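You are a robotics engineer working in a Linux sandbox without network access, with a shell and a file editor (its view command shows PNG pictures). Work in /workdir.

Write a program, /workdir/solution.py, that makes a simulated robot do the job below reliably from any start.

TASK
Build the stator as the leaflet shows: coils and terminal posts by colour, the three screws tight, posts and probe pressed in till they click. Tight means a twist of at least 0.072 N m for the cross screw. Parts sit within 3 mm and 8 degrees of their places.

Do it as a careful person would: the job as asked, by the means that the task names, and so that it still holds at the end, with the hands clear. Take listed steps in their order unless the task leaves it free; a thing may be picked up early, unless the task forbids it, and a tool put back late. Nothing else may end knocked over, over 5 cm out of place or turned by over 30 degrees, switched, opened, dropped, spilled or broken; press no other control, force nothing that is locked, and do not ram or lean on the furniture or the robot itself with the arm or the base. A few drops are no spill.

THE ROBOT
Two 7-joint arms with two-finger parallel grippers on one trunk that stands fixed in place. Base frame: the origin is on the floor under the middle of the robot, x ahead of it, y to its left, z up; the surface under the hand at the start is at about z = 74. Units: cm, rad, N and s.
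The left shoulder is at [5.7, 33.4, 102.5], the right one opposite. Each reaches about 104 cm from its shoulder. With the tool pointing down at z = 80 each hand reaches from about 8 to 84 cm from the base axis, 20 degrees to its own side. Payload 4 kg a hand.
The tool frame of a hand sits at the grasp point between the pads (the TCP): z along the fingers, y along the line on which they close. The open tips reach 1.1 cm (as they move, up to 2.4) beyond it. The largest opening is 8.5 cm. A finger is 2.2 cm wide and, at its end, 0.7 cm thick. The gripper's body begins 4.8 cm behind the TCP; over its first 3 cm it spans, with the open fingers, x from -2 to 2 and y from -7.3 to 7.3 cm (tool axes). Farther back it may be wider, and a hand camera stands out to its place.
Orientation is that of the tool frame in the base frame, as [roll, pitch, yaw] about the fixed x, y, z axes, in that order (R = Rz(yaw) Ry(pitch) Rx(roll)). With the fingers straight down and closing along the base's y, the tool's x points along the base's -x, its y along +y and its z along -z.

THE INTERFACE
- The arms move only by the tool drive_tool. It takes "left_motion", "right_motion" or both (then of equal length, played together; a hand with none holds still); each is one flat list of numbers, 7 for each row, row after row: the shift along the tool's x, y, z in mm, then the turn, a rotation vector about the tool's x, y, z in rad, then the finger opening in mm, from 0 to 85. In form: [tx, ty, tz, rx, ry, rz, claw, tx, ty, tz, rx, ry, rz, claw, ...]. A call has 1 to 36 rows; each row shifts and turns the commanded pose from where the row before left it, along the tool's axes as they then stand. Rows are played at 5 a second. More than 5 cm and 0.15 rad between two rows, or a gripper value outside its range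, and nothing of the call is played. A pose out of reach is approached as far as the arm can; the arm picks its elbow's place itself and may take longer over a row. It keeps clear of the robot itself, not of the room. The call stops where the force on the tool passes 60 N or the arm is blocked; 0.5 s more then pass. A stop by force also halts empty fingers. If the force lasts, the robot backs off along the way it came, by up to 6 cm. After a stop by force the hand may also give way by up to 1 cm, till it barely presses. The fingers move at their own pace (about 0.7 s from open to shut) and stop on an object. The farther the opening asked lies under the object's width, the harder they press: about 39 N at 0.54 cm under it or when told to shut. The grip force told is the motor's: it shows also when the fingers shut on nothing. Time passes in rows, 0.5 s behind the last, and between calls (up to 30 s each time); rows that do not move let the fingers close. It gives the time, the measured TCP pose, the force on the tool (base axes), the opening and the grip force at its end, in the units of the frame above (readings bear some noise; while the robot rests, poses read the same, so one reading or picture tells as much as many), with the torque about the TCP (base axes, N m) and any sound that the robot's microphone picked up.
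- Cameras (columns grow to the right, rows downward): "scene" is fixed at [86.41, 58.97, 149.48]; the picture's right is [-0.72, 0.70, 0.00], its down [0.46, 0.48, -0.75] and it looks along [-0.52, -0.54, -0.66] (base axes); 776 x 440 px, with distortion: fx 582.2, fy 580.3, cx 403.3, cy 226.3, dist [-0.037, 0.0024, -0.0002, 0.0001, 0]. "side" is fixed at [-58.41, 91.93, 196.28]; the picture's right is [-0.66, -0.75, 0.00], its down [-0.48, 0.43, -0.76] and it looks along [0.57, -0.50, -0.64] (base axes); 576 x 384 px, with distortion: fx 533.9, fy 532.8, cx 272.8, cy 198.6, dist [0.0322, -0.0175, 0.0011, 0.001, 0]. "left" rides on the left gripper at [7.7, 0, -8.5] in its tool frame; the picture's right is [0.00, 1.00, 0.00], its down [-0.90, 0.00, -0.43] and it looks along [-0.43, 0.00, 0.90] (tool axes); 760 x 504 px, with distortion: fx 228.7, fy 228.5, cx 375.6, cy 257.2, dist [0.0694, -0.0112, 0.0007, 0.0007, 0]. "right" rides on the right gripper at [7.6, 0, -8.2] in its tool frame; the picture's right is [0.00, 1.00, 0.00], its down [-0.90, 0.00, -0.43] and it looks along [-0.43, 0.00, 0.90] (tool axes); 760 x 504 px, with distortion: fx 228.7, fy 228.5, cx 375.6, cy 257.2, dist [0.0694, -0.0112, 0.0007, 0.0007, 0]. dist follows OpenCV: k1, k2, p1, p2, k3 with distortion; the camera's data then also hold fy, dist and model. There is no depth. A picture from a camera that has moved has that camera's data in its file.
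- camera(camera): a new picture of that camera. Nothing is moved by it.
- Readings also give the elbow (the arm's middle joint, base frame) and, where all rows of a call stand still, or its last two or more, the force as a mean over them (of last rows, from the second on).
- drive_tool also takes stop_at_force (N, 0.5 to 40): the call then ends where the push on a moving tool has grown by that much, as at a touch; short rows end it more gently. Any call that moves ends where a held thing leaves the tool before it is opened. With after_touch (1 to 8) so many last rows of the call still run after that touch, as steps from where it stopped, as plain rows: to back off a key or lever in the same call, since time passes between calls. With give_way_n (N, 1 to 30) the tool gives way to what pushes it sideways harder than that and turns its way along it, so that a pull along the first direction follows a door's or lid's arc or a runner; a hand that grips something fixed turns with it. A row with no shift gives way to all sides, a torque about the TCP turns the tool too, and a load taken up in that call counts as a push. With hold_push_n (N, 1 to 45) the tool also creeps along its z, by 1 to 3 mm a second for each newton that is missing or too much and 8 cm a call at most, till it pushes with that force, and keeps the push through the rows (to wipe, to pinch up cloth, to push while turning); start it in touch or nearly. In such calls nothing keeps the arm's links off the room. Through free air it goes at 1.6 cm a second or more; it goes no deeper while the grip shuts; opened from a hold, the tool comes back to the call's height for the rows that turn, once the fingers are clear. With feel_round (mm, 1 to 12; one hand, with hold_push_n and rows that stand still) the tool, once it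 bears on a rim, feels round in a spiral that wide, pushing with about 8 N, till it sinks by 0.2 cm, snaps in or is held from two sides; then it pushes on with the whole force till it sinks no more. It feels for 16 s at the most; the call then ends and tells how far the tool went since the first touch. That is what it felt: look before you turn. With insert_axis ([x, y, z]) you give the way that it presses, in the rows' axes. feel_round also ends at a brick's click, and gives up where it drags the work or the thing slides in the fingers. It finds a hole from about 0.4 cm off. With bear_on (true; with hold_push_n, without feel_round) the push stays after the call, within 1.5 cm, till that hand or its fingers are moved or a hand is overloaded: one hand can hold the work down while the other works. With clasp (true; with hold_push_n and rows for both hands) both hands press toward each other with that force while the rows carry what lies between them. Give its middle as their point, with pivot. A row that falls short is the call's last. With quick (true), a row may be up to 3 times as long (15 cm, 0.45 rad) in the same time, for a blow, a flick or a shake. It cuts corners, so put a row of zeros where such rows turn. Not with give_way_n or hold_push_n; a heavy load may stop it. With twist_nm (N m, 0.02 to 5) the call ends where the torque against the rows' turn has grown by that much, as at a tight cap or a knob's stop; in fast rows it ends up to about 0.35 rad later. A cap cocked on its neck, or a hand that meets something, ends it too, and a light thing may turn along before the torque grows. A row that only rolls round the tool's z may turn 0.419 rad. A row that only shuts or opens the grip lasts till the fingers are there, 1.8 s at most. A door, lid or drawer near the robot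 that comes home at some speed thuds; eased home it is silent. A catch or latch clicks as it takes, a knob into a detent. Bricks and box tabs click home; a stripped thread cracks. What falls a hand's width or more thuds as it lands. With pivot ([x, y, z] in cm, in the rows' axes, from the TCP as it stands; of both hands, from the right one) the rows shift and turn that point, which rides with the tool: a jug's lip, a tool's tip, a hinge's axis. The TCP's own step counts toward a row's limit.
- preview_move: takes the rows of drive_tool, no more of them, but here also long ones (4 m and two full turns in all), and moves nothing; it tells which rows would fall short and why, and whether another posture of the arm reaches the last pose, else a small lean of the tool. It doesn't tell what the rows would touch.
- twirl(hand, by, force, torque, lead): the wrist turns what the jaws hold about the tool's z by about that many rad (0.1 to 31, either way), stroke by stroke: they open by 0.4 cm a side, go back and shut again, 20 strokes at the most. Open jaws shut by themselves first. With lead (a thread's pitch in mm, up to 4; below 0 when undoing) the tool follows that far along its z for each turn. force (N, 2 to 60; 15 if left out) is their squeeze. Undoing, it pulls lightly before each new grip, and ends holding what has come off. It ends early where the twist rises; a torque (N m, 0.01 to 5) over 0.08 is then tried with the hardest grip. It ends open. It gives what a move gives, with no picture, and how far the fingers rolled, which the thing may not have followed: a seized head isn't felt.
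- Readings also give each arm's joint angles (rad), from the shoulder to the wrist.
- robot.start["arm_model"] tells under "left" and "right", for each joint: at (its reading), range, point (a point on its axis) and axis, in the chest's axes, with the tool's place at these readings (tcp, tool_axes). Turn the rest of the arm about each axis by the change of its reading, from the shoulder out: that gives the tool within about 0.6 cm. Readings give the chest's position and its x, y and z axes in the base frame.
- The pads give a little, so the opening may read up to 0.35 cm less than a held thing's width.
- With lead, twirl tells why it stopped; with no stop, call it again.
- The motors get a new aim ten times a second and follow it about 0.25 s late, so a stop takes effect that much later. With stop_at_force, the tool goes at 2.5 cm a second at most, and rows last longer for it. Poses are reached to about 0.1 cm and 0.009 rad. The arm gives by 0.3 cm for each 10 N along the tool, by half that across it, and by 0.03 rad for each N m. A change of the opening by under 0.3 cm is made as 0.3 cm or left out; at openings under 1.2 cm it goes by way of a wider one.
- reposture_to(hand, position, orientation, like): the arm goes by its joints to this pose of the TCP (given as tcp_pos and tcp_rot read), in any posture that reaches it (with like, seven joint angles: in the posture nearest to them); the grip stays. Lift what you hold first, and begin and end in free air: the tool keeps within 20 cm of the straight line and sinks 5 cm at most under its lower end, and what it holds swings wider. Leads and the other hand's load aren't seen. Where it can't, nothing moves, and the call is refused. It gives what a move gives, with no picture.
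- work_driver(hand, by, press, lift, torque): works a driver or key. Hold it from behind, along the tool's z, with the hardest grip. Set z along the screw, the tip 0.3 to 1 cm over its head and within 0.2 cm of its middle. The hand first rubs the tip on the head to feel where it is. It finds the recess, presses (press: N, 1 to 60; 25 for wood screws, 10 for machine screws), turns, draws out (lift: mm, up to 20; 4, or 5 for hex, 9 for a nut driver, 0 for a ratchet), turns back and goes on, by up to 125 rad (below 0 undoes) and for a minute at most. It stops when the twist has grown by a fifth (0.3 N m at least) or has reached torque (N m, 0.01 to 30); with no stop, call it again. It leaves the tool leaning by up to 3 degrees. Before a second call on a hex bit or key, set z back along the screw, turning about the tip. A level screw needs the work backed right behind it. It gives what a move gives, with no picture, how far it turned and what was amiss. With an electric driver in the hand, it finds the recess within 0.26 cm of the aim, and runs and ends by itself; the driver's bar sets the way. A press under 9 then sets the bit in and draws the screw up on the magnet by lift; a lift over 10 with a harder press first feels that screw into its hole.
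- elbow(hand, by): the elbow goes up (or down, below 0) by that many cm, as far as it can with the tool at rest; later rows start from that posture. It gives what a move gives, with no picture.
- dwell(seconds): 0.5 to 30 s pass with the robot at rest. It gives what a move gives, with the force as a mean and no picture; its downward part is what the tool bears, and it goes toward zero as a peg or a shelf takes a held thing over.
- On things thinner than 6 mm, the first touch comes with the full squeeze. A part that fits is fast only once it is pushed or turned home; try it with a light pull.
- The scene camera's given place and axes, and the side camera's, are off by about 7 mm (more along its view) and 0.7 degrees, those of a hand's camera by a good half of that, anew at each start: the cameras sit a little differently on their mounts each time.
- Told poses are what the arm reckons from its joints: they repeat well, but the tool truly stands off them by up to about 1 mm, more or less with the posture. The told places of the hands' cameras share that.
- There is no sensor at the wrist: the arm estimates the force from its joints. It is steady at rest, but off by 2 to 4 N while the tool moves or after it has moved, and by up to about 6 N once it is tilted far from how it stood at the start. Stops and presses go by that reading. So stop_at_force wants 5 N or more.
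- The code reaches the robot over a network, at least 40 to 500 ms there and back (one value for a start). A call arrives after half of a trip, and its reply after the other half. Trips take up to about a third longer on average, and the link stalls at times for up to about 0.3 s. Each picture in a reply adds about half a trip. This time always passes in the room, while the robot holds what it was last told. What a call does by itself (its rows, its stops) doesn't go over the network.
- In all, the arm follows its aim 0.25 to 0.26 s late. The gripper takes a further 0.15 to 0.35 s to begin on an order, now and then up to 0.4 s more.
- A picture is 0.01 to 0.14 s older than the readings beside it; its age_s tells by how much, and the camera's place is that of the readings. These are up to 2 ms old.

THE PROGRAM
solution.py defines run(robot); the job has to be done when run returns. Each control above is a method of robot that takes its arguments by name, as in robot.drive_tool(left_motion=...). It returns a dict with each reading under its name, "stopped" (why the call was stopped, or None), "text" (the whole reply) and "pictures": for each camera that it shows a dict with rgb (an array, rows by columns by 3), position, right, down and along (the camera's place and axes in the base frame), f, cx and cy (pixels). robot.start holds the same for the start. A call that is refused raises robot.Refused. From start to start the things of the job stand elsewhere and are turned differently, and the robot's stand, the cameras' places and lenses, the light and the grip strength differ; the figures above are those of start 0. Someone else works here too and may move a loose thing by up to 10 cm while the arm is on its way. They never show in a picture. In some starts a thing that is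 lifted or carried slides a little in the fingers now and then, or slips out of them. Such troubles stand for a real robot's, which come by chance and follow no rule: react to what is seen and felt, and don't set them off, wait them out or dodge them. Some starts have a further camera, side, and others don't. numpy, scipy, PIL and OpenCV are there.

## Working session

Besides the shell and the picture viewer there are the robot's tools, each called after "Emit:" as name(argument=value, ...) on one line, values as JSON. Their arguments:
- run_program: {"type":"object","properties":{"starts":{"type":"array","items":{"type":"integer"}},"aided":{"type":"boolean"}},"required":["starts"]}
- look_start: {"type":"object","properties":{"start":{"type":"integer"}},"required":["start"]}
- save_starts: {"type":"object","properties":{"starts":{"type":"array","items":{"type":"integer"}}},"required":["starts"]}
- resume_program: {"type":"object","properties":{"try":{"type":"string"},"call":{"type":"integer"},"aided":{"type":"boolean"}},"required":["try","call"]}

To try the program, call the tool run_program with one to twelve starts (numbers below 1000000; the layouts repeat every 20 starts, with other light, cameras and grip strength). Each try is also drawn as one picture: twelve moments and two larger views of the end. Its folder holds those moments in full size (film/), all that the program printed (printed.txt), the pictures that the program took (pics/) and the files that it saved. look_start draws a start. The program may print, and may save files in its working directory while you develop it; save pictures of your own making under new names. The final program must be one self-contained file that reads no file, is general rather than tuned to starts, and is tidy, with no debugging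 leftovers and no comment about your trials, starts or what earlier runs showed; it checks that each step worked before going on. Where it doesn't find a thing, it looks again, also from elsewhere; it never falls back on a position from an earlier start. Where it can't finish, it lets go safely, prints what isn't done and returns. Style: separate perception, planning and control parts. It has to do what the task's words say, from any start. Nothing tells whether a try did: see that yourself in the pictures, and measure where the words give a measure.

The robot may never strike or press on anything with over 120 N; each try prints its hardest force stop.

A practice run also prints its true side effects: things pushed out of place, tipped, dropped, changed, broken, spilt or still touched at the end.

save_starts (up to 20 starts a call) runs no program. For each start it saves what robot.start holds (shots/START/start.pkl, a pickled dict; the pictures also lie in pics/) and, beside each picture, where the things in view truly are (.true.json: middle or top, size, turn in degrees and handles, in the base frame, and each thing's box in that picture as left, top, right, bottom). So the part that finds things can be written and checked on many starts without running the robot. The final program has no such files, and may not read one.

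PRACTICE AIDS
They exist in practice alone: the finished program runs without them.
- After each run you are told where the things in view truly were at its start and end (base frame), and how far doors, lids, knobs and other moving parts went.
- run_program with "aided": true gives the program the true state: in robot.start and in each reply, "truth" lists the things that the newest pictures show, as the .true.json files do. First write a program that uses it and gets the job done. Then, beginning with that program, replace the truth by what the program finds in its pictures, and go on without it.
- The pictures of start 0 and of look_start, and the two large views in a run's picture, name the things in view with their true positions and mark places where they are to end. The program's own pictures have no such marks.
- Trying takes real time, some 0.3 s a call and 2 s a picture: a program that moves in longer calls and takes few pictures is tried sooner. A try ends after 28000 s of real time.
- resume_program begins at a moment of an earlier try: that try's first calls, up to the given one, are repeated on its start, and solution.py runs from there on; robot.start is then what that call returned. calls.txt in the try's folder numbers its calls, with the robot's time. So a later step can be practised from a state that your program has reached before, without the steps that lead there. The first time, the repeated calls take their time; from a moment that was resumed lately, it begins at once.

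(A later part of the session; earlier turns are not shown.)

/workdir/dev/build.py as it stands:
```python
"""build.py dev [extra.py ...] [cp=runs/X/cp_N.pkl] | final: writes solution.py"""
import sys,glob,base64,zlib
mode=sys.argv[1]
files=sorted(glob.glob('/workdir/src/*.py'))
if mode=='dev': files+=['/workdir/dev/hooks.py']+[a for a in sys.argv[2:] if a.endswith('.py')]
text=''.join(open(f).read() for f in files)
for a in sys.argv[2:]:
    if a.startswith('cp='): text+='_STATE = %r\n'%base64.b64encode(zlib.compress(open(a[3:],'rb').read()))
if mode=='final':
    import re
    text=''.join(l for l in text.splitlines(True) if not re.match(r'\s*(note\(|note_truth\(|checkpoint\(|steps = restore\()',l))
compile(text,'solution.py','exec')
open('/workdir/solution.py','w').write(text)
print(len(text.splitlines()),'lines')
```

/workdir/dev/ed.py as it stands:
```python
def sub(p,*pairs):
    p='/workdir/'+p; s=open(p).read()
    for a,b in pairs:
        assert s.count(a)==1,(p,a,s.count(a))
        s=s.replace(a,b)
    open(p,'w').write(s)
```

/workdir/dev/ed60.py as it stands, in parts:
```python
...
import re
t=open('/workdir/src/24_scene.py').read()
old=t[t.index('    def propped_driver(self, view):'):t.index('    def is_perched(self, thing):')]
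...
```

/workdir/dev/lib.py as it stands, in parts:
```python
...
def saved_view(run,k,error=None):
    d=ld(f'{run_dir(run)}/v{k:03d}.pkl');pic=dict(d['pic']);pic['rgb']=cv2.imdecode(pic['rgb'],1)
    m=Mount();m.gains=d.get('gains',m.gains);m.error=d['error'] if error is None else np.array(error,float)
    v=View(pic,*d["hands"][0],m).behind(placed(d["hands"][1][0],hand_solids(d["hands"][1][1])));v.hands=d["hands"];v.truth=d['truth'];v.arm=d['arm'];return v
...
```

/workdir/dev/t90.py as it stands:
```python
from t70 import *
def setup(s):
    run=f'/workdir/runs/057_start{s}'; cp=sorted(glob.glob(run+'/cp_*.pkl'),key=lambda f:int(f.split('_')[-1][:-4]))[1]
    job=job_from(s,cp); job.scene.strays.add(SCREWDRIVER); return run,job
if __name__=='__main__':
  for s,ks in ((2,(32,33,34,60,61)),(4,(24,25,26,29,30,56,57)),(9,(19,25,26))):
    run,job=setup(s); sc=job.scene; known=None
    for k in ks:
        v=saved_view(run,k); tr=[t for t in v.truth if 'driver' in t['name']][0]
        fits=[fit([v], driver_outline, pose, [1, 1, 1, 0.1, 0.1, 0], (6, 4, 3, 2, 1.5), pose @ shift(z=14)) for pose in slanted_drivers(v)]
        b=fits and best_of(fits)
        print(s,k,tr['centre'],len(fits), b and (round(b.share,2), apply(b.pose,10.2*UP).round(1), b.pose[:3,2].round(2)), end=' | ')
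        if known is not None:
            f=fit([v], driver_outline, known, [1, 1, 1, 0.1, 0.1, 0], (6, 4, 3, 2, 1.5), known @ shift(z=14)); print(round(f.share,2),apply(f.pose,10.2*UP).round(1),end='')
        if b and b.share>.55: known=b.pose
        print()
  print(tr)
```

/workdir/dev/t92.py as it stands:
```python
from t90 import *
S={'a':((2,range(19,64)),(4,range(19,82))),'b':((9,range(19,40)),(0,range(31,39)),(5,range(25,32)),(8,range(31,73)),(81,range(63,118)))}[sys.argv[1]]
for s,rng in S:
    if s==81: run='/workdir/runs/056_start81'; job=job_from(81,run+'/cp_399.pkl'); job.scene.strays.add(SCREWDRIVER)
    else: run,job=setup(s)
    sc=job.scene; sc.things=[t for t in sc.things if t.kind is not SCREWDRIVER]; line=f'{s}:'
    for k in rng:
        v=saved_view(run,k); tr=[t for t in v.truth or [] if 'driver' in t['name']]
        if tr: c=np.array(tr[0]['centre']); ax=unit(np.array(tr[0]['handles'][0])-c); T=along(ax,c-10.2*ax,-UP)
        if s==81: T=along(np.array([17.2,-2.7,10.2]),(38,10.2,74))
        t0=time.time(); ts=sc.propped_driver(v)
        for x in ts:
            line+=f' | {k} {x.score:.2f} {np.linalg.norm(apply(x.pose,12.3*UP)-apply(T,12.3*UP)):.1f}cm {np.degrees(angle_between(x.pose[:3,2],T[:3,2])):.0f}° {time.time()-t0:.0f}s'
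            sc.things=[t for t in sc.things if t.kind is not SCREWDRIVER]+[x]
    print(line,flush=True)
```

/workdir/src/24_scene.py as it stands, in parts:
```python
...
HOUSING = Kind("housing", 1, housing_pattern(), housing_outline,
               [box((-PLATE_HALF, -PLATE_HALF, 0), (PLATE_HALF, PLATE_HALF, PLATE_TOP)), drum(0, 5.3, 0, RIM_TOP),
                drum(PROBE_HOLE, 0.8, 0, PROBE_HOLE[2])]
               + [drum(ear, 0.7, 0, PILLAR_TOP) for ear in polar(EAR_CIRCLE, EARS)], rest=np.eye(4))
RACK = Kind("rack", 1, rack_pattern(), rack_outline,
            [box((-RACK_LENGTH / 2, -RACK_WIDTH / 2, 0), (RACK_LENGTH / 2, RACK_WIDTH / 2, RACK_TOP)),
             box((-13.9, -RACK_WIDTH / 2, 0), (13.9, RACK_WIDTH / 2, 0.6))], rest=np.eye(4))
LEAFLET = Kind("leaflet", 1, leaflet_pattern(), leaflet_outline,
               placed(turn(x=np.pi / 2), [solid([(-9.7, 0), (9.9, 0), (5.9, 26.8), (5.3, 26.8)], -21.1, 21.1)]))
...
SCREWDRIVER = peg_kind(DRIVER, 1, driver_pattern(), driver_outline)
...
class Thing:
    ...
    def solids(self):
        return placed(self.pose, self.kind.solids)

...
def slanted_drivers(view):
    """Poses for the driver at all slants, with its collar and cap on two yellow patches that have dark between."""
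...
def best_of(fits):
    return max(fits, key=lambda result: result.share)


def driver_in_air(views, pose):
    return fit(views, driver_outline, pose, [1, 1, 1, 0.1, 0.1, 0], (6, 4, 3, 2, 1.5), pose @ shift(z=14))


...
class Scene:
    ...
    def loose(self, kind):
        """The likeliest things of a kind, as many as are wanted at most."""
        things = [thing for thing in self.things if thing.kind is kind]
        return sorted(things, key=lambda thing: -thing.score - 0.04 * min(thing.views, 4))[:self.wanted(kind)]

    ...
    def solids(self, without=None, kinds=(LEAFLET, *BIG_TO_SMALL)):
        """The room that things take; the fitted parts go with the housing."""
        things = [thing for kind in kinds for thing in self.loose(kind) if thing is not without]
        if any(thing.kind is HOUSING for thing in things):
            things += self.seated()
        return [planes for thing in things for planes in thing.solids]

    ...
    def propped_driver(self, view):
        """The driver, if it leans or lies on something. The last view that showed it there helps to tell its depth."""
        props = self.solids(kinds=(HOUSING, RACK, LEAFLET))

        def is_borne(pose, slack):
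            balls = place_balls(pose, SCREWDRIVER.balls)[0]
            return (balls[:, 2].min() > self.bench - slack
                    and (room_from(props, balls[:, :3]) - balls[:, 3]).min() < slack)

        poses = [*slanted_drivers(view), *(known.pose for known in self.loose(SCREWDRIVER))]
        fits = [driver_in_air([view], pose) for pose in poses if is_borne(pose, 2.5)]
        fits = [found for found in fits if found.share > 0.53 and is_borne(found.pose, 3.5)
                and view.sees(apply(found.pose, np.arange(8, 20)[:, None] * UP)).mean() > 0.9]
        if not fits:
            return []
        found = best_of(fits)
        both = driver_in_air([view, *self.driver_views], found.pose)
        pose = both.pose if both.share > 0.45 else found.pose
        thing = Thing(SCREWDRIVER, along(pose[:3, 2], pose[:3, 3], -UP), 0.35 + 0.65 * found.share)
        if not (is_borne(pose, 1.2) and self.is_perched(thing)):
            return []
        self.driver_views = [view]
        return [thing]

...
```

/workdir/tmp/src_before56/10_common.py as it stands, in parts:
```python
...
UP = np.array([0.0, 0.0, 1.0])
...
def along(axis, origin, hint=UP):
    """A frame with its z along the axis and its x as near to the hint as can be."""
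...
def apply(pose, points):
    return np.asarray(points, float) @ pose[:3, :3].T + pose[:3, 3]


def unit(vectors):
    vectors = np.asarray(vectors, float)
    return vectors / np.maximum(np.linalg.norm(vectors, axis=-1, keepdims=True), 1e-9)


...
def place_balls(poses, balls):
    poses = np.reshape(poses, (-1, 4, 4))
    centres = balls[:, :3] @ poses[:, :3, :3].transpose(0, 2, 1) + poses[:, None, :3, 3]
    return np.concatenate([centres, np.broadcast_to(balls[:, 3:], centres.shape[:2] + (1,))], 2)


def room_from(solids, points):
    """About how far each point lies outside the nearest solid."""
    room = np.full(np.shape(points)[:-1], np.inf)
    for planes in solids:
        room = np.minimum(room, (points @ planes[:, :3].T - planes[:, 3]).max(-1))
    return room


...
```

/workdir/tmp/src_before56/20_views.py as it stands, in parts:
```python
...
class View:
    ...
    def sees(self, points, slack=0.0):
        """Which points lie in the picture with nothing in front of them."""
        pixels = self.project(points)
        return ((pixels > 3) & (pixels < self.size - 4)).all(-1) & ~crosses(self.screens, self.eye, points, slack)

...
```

```bash
cd /workdir/dev; cat > t93.py <<'E'
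from t90 import *
for s,pairs in ((2,((33,34),(32,61))),(4,((25,26),(28,30),(56,57))),(0,((34,35),)),(9,((25,26),))):
    run,job=setup(s); sc=job.scene; props=sc.solids(kinds=(HOUSING,RACK,LEAFLET))
    for a,k in pairs:
        va,v=saved_view(run,a),saved_view(run,k); tr=[t for t in v.truth if 'driver' in t['name']][0]
        c=np.array(tr['centre']); ax=unit(np.array(tr['handles'][0])-c); T=along(ax,c-10.2*ax,-UP)
        known=driver_in_air([va],T).pose
        for name,f in (('single',driver_in_air([v],known)),('both',driver_in_air([v,va],known))):
            balls=place_balls(f.pose,SCREWDRIVER.balls)[0]
            print(s,k,name,round(f.share,2),'low',round(balls[:,2].min()-74,1),'gap',round((room_from(props,balls[:,:3])-balls[:,3]).min(),1),''.join(str(int(x)) for x in v.sees(apply(f.pose,np.arange(0,21)[:,None]*UP))), np.linalg.norm(apply(f.pose,12.3*UP)-apply(T,12.3*UP)).round(1))
E
OMP_NUM_THREADS=1 python t93.py; grep -n "def sees" -A14 ../src/20_views.py
```

```text
2 34 single 0.71 low -2.2 gap -1.7 111111111111111111111 2.0
2 34 both 0.54 low 0.2 gap -0.7 111111111111111111111 1.3
2 61 single 0.7 low -1.7 gap -0.9 000000001111111111111 1.9
2 61 both 0.55 low 0.7 gap -0.2 000000000111111111111 0.5
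4 26 single 0.62 low -0.8 gap -0.6 000001111111111111111 1.2
4 26 both 0.56 low -0.0 gap -0.4 000000111111111111111 0.4
4 30 single 0.58 low -1.7 gap -0.7 111111111111111111110 1.3
4 30 both 0.57 low 0.5 gap -0.4 111111111111111111110 0.2
4 57 single 0.77 low -1.6 gap -0.7 011111111111111111111 1.5
4 57 both 0.65 low -1.2 gap -0.6 001111111111111111111 0.9
0 35 single 0.49 low -2.5 gap -1.5 011111111111111111111 1.7
0 35 both 0.53 low -2.0 gap -0.7 001111111111111111111 0.7
9 26 single 0.28 low 8.2 gap 0.3 111111111111111111111 1.5
9 26 both 0.33 low 7.3 gap -0.5 111111111111111111111 0.1
102:    def sees(self, points, slack=0.0):
103-        """Which points lie in the picture with nothing in front of them."""
104-        pixels = self.project(points)
105-        return ((pixels > 3) & (pixels < self.size - 4)).all(-1) & ~crosses(self.screens, self.eye, points, slack)
106-
107-    @property
108-    def clear(self):
109-        """Which pixels look past all that is in the way."""
110-        if self.mask is None:
111-            self.mask = 1 - self.covered(self.screens, 4, 0.08)
112-        return self.mask
113-
114-    def covered(self, solids, stride, slack):
115-        """Which pixels show some solids."""
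116-        pixels = np.stack(np.meshgrid(*(np.arange((stride - 1) / 2, n, stride) for n in self.size)), -1)
```

```bash
cd /workdir/dev; cat > ed61.py <<'E'
from ed import sub
sub('src/24_scene.py',
('''        poses = [*slanted_drivers(view), *(known.pose for known in self.loose(SCREWDRIVER))]
        fits = [driver_in_air([view], pose) for pose in poses if is_borne(pose, 2.5)]
''','''        known = [driver.pose for driver in self.loose(SCREWDRIVER)]
        fits = [driver_in_air([view], pose) for pose in (*slanted_drivers(view), *known) if is_borne(pose, 2.5)]
'''),
('''        both = driver_in_air([view, *self.driver_views], found.pose)
''','''        both = best_of(driver_in_air([view, *self.driver_views], pose) for pose in (found.pose, *known))
'''),
("if not (is_borne(pose, 1.2) and","if not (is_borne(pose, 1.6) and"))
E
python ed61.py; (OMP_NUM_THREADS=1 python t92.py a > ../tmp/a.txt 2>&1 &) ; OMP_NUM_THREADS=1 timeout 560 python t92.py b; sleep 5; cat ../tmp/a.txt
```

```text
9: | 19 0.79 0.7cm 3° 3s | 24 0.83 0.4cm 2° 3s | 25 0.75 0.2cm 2° 2s | 33 0.80 0.2cm 3° 3s | 34 0.83 20.1cm 64° 3s
0: | 32 0.85 0.3cm 3° 1s | 33 0.91 0.2cm 1° 5s | 34 0.75 0.1cm 2° 2s | 36 0.80 0.1cm 2° 2s | 37 0.83 0.2cm 2° 2s | 38 0.88 0.2cm 1° 2s
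5: | 25 0.86 0.4cm 3° 2s | 26 0.80 0.2cm 4° 1s | 27 0.86 0.2cm 3° 1s | 28 0.82 0.3cm 3° 1s | 29 0.81 0.3cm 4° 2s | 30 0.83 0.3cm 4° 1s | 31 0.70 0.2cm 2° 2s
8: | 35 0.81 0.5cm 5° 2s | 36 0.79 0.4cm 6° 0s | 43 0.85 0.1cm 2° 0s | 61 0.79 0.3cm 5° 2s | 62 0.89 0.2cm 4° 2s | 63 0.73 0.3cm 5° 1s | 64 0.77 0.6cm 8° 1s | 65 0.76 0.6cm 8° 1s | 71 0.77 0.5cm 6° 3s | 72 0.73 0.3cm 5° 1s
81: | 65 0.76 0.1cm 6° 2s | 66 0.78 0.3cm 0° 2s | 69 0.83 0.3cm 1° 2s | 70 0.71 0.2cm 0° 1s | 93 0.74 0.2cm 10° 5s | 98 0.78 0.2cm 1° 2s | 101 0.73 0.3cm 3° 1s | 103 0.77 0.1cm 1° 1s | 106 0.73 0.2cm 0° 1s | 108 0.81 0.3cm 0° 1s | 112 0.77 0.3cm 0° 5s
2: | 19 0.72 0.6cm 8° 11s | 23 0.69 0.3cm 5° 2s | 24 0.76 0.3cm 5° 3s | 27 0.70 0.3cm 5° 2s | 28 0.82 0.3cm 5° 1s | 29 0.80 0.3cm 4° 3s | 33 0.75 0.8cm 4° 1s | 60 0.72 0.4cm 5° 1s | 61 0.81 1.8cm 11° 4s
4: | 24 0.79 0.3cm 10° 3s | 25 0.77 0.4cm 7° 4s | 26 0.75 0.5cm 8° 1s | 28 0.81 0.3cm 5° 2s | 30 0.74 0.2cm 4° 0s | 40 0.79 1.5cm 7° 0s | 55 0.78 0.2cm 5° 2s | 56 0.75 0.3cm 5° 2s | 57 0.85 0.9cm 11° 1s | 58 0.80 0.3cm 6° 0s | 62 0.72 0.6cm 7° 0s | 74 0.74 0.4cm 7° 0s | 76 0.70 0.4cm 7° 2s | 77 0.76 0.9cm 10° 1s | 78 0.70 0.5cm 6° 3s | 79 0.81 0.3cm 6° 2s | 80 0.70 0.3cm 5° 1s | 81 0.74 0.5cm 7° 0s
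```

```bash
cd /workdir; python dev/build.py dev dev/exp/e22.py; python dev/lint.py | tail -3
```

```text
3228 lines
unused local rack_outline {'eye'}
unused local leaflet_outline {'eye'}
attrs never read []
```

Emit:
run_program(starts=[2,4,9,6,7,10], aided=true)

```text
start 2: the program ran to its end; ended at 712 s after 252 calls; force stops 0; side effects: none; picture: runs/058_start2/film.png
truly, at the start (base frame, cm): stator housing middle [58.1, 13.2, 77.3], turned 52.0 degrees; red stator coil middle [34.9, 8.4, 77.1], turned 18.0 degrees; yellow stator coil middle [55.1, 31.2, 77.1], turned 124.0 degrees; blue stator coil middle [33.1, 26.6, 77.1], turned -19.0 degrees; red stator coil middle [50.7, 39.2, 77.1], turned -38.0 degrees; yellow stator coil middle [43.4, 26.2, 77.1], turned 154.0 degrees; blue stator coil middle [32.5, 37.1, 77.1], turned -10.0 degrees; connection ring middle [43.0, -15.0, 74.9], turned 8.0 degrees; cross screw middle [63.8, 0.3, 74.3], turned 172.0 degrees; cross screw middle [52.7, -0.6, 74.3], turned 13.0 degrees; cross screw middle [67.6, -11.4, 74.3], turned 71.0 degrees; red terminal post middle [68.8, -16.9, 74.7], turned -3.0 degrees; yellow terminal post middle [52.9, -14.7, 74.7], turned 159.0 degrees; blue terminal post middle [62.9, -16.7, 74.7], turned 149.0 degrees; temperature probe middle [69.3, -27.8, 74.7], turned -88.0 degrees; cross screwdriver middle [41.0, -30.3, 75.5], turned 19.0 degrees
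truly, at the end (base frame, cm): stator housing middle [58.1, 13.2, 77.3], turned 52.0 degrees; red stator coil middle [34.9, 8.4, 77.1], turned 18.0 degrees; yellow stator coil middle [55.1, 31.2, 77.1], turned 124.0 degrees; blue stator coil middle [33.1, 26.6, 77.1], turned -19.0 degrees; red stator coil middle [50.7, 39.2, 77.1], turned -38.0 degrees; yellow stator coil middle [43.4, 26.2, 77.1], turned 154.0 degrees; blue stator coil middle [32.5, 37.1, 77.1], turned -10.0 degrees; connection ring middle [58.9, 12.7, 81.5], turned 53.0 degrees; cross screw middle [63.8, 0.3, 74.3], turned 172.0 degrees; cross screw middle [49.2, -6.8, 74.3], turned -18.0 degrees; cross screw middle [67.6, -11.4, 74.3], turned 71.0 degrees; red terminal post middle [68.8, -16.9, 74.7], turned -3.0 degrees; yellow terminal post middle [52.9, -14.7, 74.7], turned 159.0 degrees; blue terminal post middle [62.9, -16.7, 74.7], turned 149.0 degrees; temperature probe middle [69.3, -27.8, 74.7], turned -88.0 degrees; cross screwdriver middle [41.0, -29.5, 75.5], turned 18.0 degrees
topple 0: the screwdriver has got away
topple 1: the screwdriver has got away
topple 2: the screwdriver has got away
The stator is built.

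start 4: the program ran to its end; ended at 600 s after 237 calls; force stops 0; side effects: none; picture: runs/058_start4/film.png
truly, at the start (base frame, cm): stator housing middle [34.0, 9.2, 77.3], turned 179.0 degrees; red stator coil middle [38.6, 28.3, 77.1], turned 100.0 degrees; yellow stator coil middle [52.5, 20.2, 77.1], turned 53.0 degrees; blue stator coil middle [34.3, 35.7, 77.1], turned 140.0 degrees; red stator coil middle [49.4, 34.7, 77.1], turned -53.0 degrees; yellow stator coil middle [50.7, 12.4, 77.1], turned -73.0 degrees; blue stator coil middle [27.9, 23.2, 77.1], turned 156.0 degrees; connection ring middle [31.3, -20.8, 74.9], turned 10.0 degrees; cross screw middle [45.9, 0.3, 74.3], turned 18.0 degrees; cross screw middle [48.8, 1.4, 74.3], turned -111.0 degrees; cross screw middle [53.1, -23.3, 74.3], turned -134.0 degrees; red terminal post middle [59.8, -24.3, 74.7], turned -73.0 degrees; yellow terminal post middle [41.5, -22.1, 74.7], turned -96.0 degrees; blue terminal post middle [59.2, -19.2, 74.7], turned -87.0 degrees; temperature probe middle [61.2, -34.0, 74.7], turned -58.0 degrees; leaflet middle [72.7, 8.6, 87.3], turned -96.0 degrees
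truly, at the end (base frame, cm): stator housing middle [34.0, 9.2, 77.3], turned 179.0 degrees; red stator coil middle [38.6, 28.3, 77.1], turned 100.0 degrees; yellow stator coil middle [52.5, 20.2, 77.1], turned 53.0 degrees; blue stator coil middle [34.3, 35.7, 77.1], turned 140.0 degrees; red stator coil middle [49.4, 34.7, 77.1], turned -53.0 degrees; yellow stator coil middle [50.7, 12.4, 77.1], turned -73.0 degrees; blue stator coil middle [27.8, 23.2, 77.1], turned 157.0 degrees; connection ring middle [33.9, 10.0, 81.5], turned 179.0 degrees; cross screw middle [45.7, -2.8, 74.3], turned 19.0 degrees; cross screw middle [48.8, 1.4, 74.3], turned -111.0 degrees; cross screw middle [53.1, -23.3, 74.3], turned -134.0 degrees; red terminal post middle [59.8, -24.3, 74.7], turned -73.0 degrees; yellow terminal post middle [41.5, -22.1, 74.7], turned -96.0 degrees; blue terminal post middle [59.2, -19.2, 74.7], turned -87.0 degrees; temperature probe middle [61.2, -34.0, 74.7], turned -58.0 degrees; cross screwdriver middle [33.6, -31.9, 74.8], turned -3.0 degrees
topple 0: the screwdriver has got away
topple 1: the screwdriver has got away
topple 2: the screwdriver has got away
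The stator is built.

start 9: the program ran to its end; ended at 601 s after 236 calls; force stops 0; side effects: none; picture: runs/058_start9/film.png
truly, at the start (base frame, cm): stator housing middle [41.6, 5.4, 77.3], turned -152.0 degrees; red stator coil middle [28.9, 19.9, 77.1], turned -28.0 degrees; yellow stator coil middle [49.6, 26.5, 77.1], turned 104.0 degrees; blue stator coil middle [38.9, 37.9, 77.1], turned 179.0 degrees; red stator coil middle [57.5, 28.5, 77.1], turned -81.0 degrees; yellow stator coil middle [47.1, 19.3, 77.1], turned -147.0 degrees; blue stator coil middle [35.7, 31.0, 77.1], turned -33.0 degrees; connection ring middle [33.8, -13.1, 74.9], turned -83.0 degrees; cross screw middle [67.4, -10.3, 74.3], turned 26.0 degrees; cross screw middle [59.6, -6.6, 74.3], turned -75.0 degrees; cross screw middle [56.4, -18.2, 74.3], turned 37.0 degrees; red terminal post middle [66.5, -32.5, 74.7], turned 23.0 degrees; yellow terminal post middle [66.4, -14.6, 74.7], turned -123.0 degrees; blue terminal post middle [73.1, -10.8, 74.7], turned 127.0 degrees; temperature probe middle [39.8, -38.4, 74.7], turned -129.0 degrees; leaflet middle [72.4, 15.8, 87.3], turned -91.0 degrees
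truly, at the end (base frame, cm): stator housing middle [41.6, 5.4, 77.3], turned -152.0 degrees; red stator coil middle [28.9, 19.9, 77.1], turned -28.0 degrees; yellow stator coil middle [49.6, 26.5, 77.1], turned 104.0 degrees; blue stator coil middle [38.9, 37.9, 77.1], turned 179.0 degrees; red stator coil middle [57.5, 28.5, 77.1], turned -81.0 degrees; yellow stator coil middle [47.1, 19.3, 77.1], turned -147.0 degrees; blue stator coil middle [35.7, 31.0, 77.1], turned -33.0 degrees; connection ring middle [42.0, 6.6, 81.5], turned -152.0 degrees; cross screw middle [67.4, -10.3, 74.3], turned 26.0 degrees; cross screw middle [59.6, -6.6, 74.3], turned -75.0 degrees; cross screw middle [56.4, -18.2, 74.3], turned 37.0 degrees; red terminal post middle [66.5, -32.5, 74.7], turned 23.0 degrees; yellow terminal post middle [66.4, -14.6, 74.7], turned -123.0 degrees; blue terminal post middle [73.1, -10.8, 74.7], turned 127.0 degrees; temperature probe middle [39.8, -38.4, 74.7], turned -129.0 degrees; cross screwdriver middle [37.2, -28.8, 75.2], turned -25.0 degrees
topple 0: the screwdriver has got away
topple 1: the screwdriver has got away
topple 2: the screwdriver has got away
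The stator is built.

start 6: the program ran to its end; ended at 592 s after 241 calls; force stops 0; side effects: none; picture: runs/058_start6/film.png
truly, at the start (base frame, cm): stator housing middle [68.7, 7.7, 77.3], turned -114.0 degrees; red stator coil middle [45.2, 15.4, 77.1], turned -122.0 degrees; yellow stator coil middle [68.7, 31.9, 77.1], turned 3.0 degrees; blue stator coil middle [48.0, 27.1, 77.1], turned -102.0 degrees; red stator coil middle [59.5, 33.2, 77.1], turned 26.0 degrees; yellow stator coil middle [54.2, 23.7, 77.1], turned 89.0 degrees; blue stator coil middle [55.1, 17.6, 77.1], turned 171.0 degrees; connection ring middle [50.4, -12.8, 74.9], turned 39.0 degrees; cross screw middle [71.4, -6.9, 74.3], turned -52.0 degrees; cross screw middle [73.9, -10.0, 74.4], turned 29.0 degrees; cross screw middle [68.0, -19.4, 75.4], turned -90.0 degrees; red terminal post middle [76.5, -27.1, 74.7], turned -163.0 degrees; yellow terminal post middle [83.2, -35.9, 74.7], turned 13.0 degrees; blue terminal post middle [77.3, -13.9, 74.7], turned -3.0 degrees; temperature probe middle [76.9, -32.6, 74.7], turned 25.0 degrees; cross screwdriver middle [53.9, -33.2, 75.5], turned -30.0 degrees
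truly, at the end (base frame, cm): stator housing middle [68.7, 7.7, 77.3], turned -114.0 degrees; red stator coil middle [45.2, 15.4, 77.1], turned -122.0 degrees; yellow stator coil middle [68.7, 31.9, 77.1], turned 3.0 degrees; blue stator coil middle [48.0, 27.1, 77.1], turned -102.0 degrees; red stator coil middle [59.5, 33.2, 77.1], turned 26.0 degrees; yellow stator coil middle [54.2, 23.7, 77.1], turned 89.0 degrees; blue stator coil middle [55.1, 17.6, 77.1], turned 171.0 degrees; connection ring middle [68.4, 8.0, 81.5], turned -115.0 degrees; cross screw middle [73.4, -8.8, 74.3], turned 38.0 degrees; cross screw middle [73.9, -10.1, 74.3], turned -28.0 degrees; red terminal post middle [76.5, -27.1, 74.7], turned -163.0 degrees; yellow terminal post middle [83.2, -35.9, 74.7], turned 13.0 degrees; blue terminal post middle [77.3, -13.9, 74.7], turned -3.0 degrees; temperature probe middle [76.9, -32.6, 74.7], turned 25.0 degrees; cross screwdriver middle [53.6, -32.6, 75.0], turned -34.0 degrees
topple 0: the screwdriver has got away
topple 1: the screwdriver has got away
topple 2: the screwdriver has got away
The stator is built.

start 7: the program ran to its end; ended at 719 s after 282 calls; force stops 0; side effects: none; picture: runs/058_start7/film.png
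truly, at the start (base frame, cm): stator housing middle [52.0, 8.3, 77.3], turned -110.0 degrees; red stator coil middle [45.4, 24.1, 77.1], turned -95.0 degrees; yellow stator coil middle [54.5, 32.0, 77.1], turned -86.0 degrees; blue stator coil middle [34.2, 39.7, 77.1], turned -45.0 degrees; red stator coil middle [56.0, 38.6, 77.1], turned 12.0 degrees; yellow stator coil middle [58.2, 21.8, 77.1], turned 103.0 degrees; blue stator coil middle [38.6, 31.6, 77.1], turned 120.0 degrees; connection ring middle [42.6, -15.2, 74.9], turned 166.0 degrees; cross screw middle [60.3, -6.2, 74.3], turned -101.0 degrees; cross screw middle [53.0, -9.0, 74.3], turned 144.0 degrees; cross screw middle [61.9, -20.9, 74.3], turned 12.0 degrees; red terminal post middle [54.2, -26.3, 74.7], turned 165.0 degrees; yellow terminal post middle [73.3, -28.6, 74.7], turned -1.0 degrees; blue terminal post middle [67.6, -23.3, 74.7], turned 110.0 degrees; temperature probe middle [70.2, -34.0, 74.7], turned 89.0 degrees; cross screwdriver middle [47.6, -35.4, 75.5], turned -14.0 degrees
truly, at the end (base frame, cm): stator housing middle [52.0, 8.3, 77.3], turned -110.0 degrees; red stator coil middle [45.4, 24.1, 77.1], turned -95.0 degrees; yellow stator coil middle [54.5, 32.0, 77.1], turned -86.0 degrees; blue stator coil middle [34.2, 39.7, 77.1], turned -45.0 degrees; red stator coil middle [56.0, 38.6, 77.1], turned 12.0 degrees; yellow stator coil middle [58.2, 21.9, 77.1], turned 102.0 degrees; blue stator coil middle [38.6, 31.6, 77.1], turned 120.0 degrees; connection ring middle [51.2, 8.6, 81.5], turned -111.0 degrees; cross screw middle [60.3, -6.2, 74.3], turned -100.0 degrees; cross screw middle [50.8, -7.3, 74.3], turned 21.0 degrees; cross screw middle [61.9, -20.9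, 74.3], turned 12.0 degrees; red terminal post middle [54.2, -26.3, 74.7], turned 165.0 degrees; yellow terminal post middle [73.3, -28.6, 74.7], turned -1.0 degrees; blue terminal post middle [67.6, -23.3, 74.7], turned 110.0 degrees; temperature probe middle [70.2, -34.0, 74.7], turned 89.0 degrees; cross screwdriver middle [49.6, -35.8, 75.2], turned -20.0 degrees
topple 0: the screwdriver has got away
topple 1: the screwdriver has got away
topple 2: the screwdriver has got away
topple 2: the screwdriver isn't back in its place
The stator is built.

start 10: the program ran to its end; ended at 675 s after 277 calls; force stops 0; side effects: none; picture: runs/058_start10/film.png
truly, at the start (base frame, cm): stator housing middle [58.9, 3.5, 77.3], turned 177.0 degrees; red stator coil middle [40.7, 4.4, 77.1], turned -141.0 degrees; yellow stator coil middle [38.2, 13.5, 77.1], turned 158.0 degrees; blue stator coil middle [31.1, 31.4, 77.1], turned -121.0 degrees; red stator coil middle [56.2, 36.0, 77.1], turned -146.0 degrees; yellow stator coil middle [43.8, 11.8, 77.1], turned -166.0 degrees; blue stator coil middle [38.8, 23.1, 77.1], turned 133.0 degrees; connection ring middle [41.6, -8.4, 74.9], turned -102.0 degrees; cross screw middle [56.0, -9.2, 74.4], turned 133.0 degrees; cross screw middle [45.6, -18.5, 74.3], turned -129.0 degrees; cross screw middle [61.4, -10.0, 74.3], turned -46.0 degrees; red terminal post middle [68.7, -25.6, 74.7], turned -89.0 degrees; yellow terminal post middle [72.0, -31.7, 74.7], turned -145.0 degrees; blue terminal post middle [51.7, -29.9, 74.7], turned -1.0 degrees; temperature probe middle [66.9, -45.8, 74.7], turned 48.0 degrees; cross screwdriver middle [45.1, -36.8, 75.5], turned -14.0 degrees
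truly, at the end (base frame, cm): stator housing middle [58.9, 3.5, 77.3], turned 177.0 degrees; red stator coil middle [40.7, 4.4, 77.1], turned -141.0 degrees; yellow stator coil middle [38.2, 13.5, 77.1], turned 158.0 degrees; blue stator coil middle [31.1, 31.4, 77.1], turned -121.0 degrees; red stator coil middle [56.2, 36.0, 77.1], turned -146.0 degrees; yellow stator coil middle [43.8, 11.8, 77.1], turned -166.0 degrees; blue stator coil middle [38.8, 23.1, 77.1], turned 133.0 degrees; connection ring middle [58.9, 4.1, 81.5], turned 179.0 degrees; cross screw middle [56.1, -12.7, 74.3], turned -146.0 degrees; cross screw middle [45.6, -18.5, 74.3], turned -129.0 degrees; cross screw middle [63.0, -12.4, 74.3], turned 30.0 degrees; red terminal post middle [68.7, -25.6, 74.7], turned -89.0 degrees; yellow terminal post middle [72.0, -31.7, 74.7], turned -145.0 degrees; blue terminal post middle [51.7, -29.9, 74.7], turned -1.0 degrees; temperature probe middle [66.9, -45.8, 74.7], turned 48.0 degrees; cross screwdriver middle [46.1, -37.1, 75.0], turned -18.0 degrees
topple 0: the screwdriver has got away
topple 1: the screwdriver has got away
topple 2: the screwdriver has got away
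The stator is built.
```

```bash
cd /workdir; cp -r src tmp/src_before59; python dev/build.py final; python dev/lint.py | tail -8; grep -n -E "note\(|note_truth|checkpoint|restore\(|pickle|open\(|\.force\b" solution.py; awk 'length>120' solution.py | wc -l; sed -n 1,40p solution.py; tail -12 solution.py; cp solution.py tmp/final59.py
```

```text
3081 lines
unused ['__getitem__']
unused local rack_outline {'eye'}
unused local leaflet_outline {'eye'}
attrs never read []
0
"""Builds the stator of the leaflet: six coils, the ring, three screws, three posts and the probe.

Units are cm, rad, N and s. Poses are 4 x 4 matrices, in the base frame unless said otherwise.
The file has five parts: geometry, perception, planning, control and the job.
"""
import contextlib
import copy
import itertools
import re
import warnings
from collections import Counter
from dataclasses import dataclass, replace
from functools import partial

import cv2
import numpy as np
from scipy.sparse.csgraph import dijkstra
from scipy.spatial.transform import Rotation

# ======================================================================================
# Geometry: poses, and the shapes of the hand and the parts
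# ======================================================================================

UP = np.array([0.0, 0.0, 1.0])
DOWN = np.diag([-1.0, 1.0, -1.0])
rad = np.radians


def frame(axes=np.eye(3), origin=(0, 0, 0)):
    pose = np.eye(4)
    pose[:3, :3] = axes
    pose[:3, 3] = origin
    return pose


def shift(x=0.0, y=0.0, z=0.0):
    return frame(origin=(x, y, z))


def turn(x=0.0, y=0.0, z=0.0):
            if not self.handler.move(driver, self.driver_places()):
                self.handler.restage([driver])
        raise Setback("the screwdriver isn't back in its place")


def run(robot):
    job = Job(robot)
    steps = job.steps()
    while steps and job.attempt(*steps[0]):
        steps.pop(0)
    job.finish()
    print("Not done: " + ", ".join(name for name, _ in steps) if steps else "The stator is built.")
```

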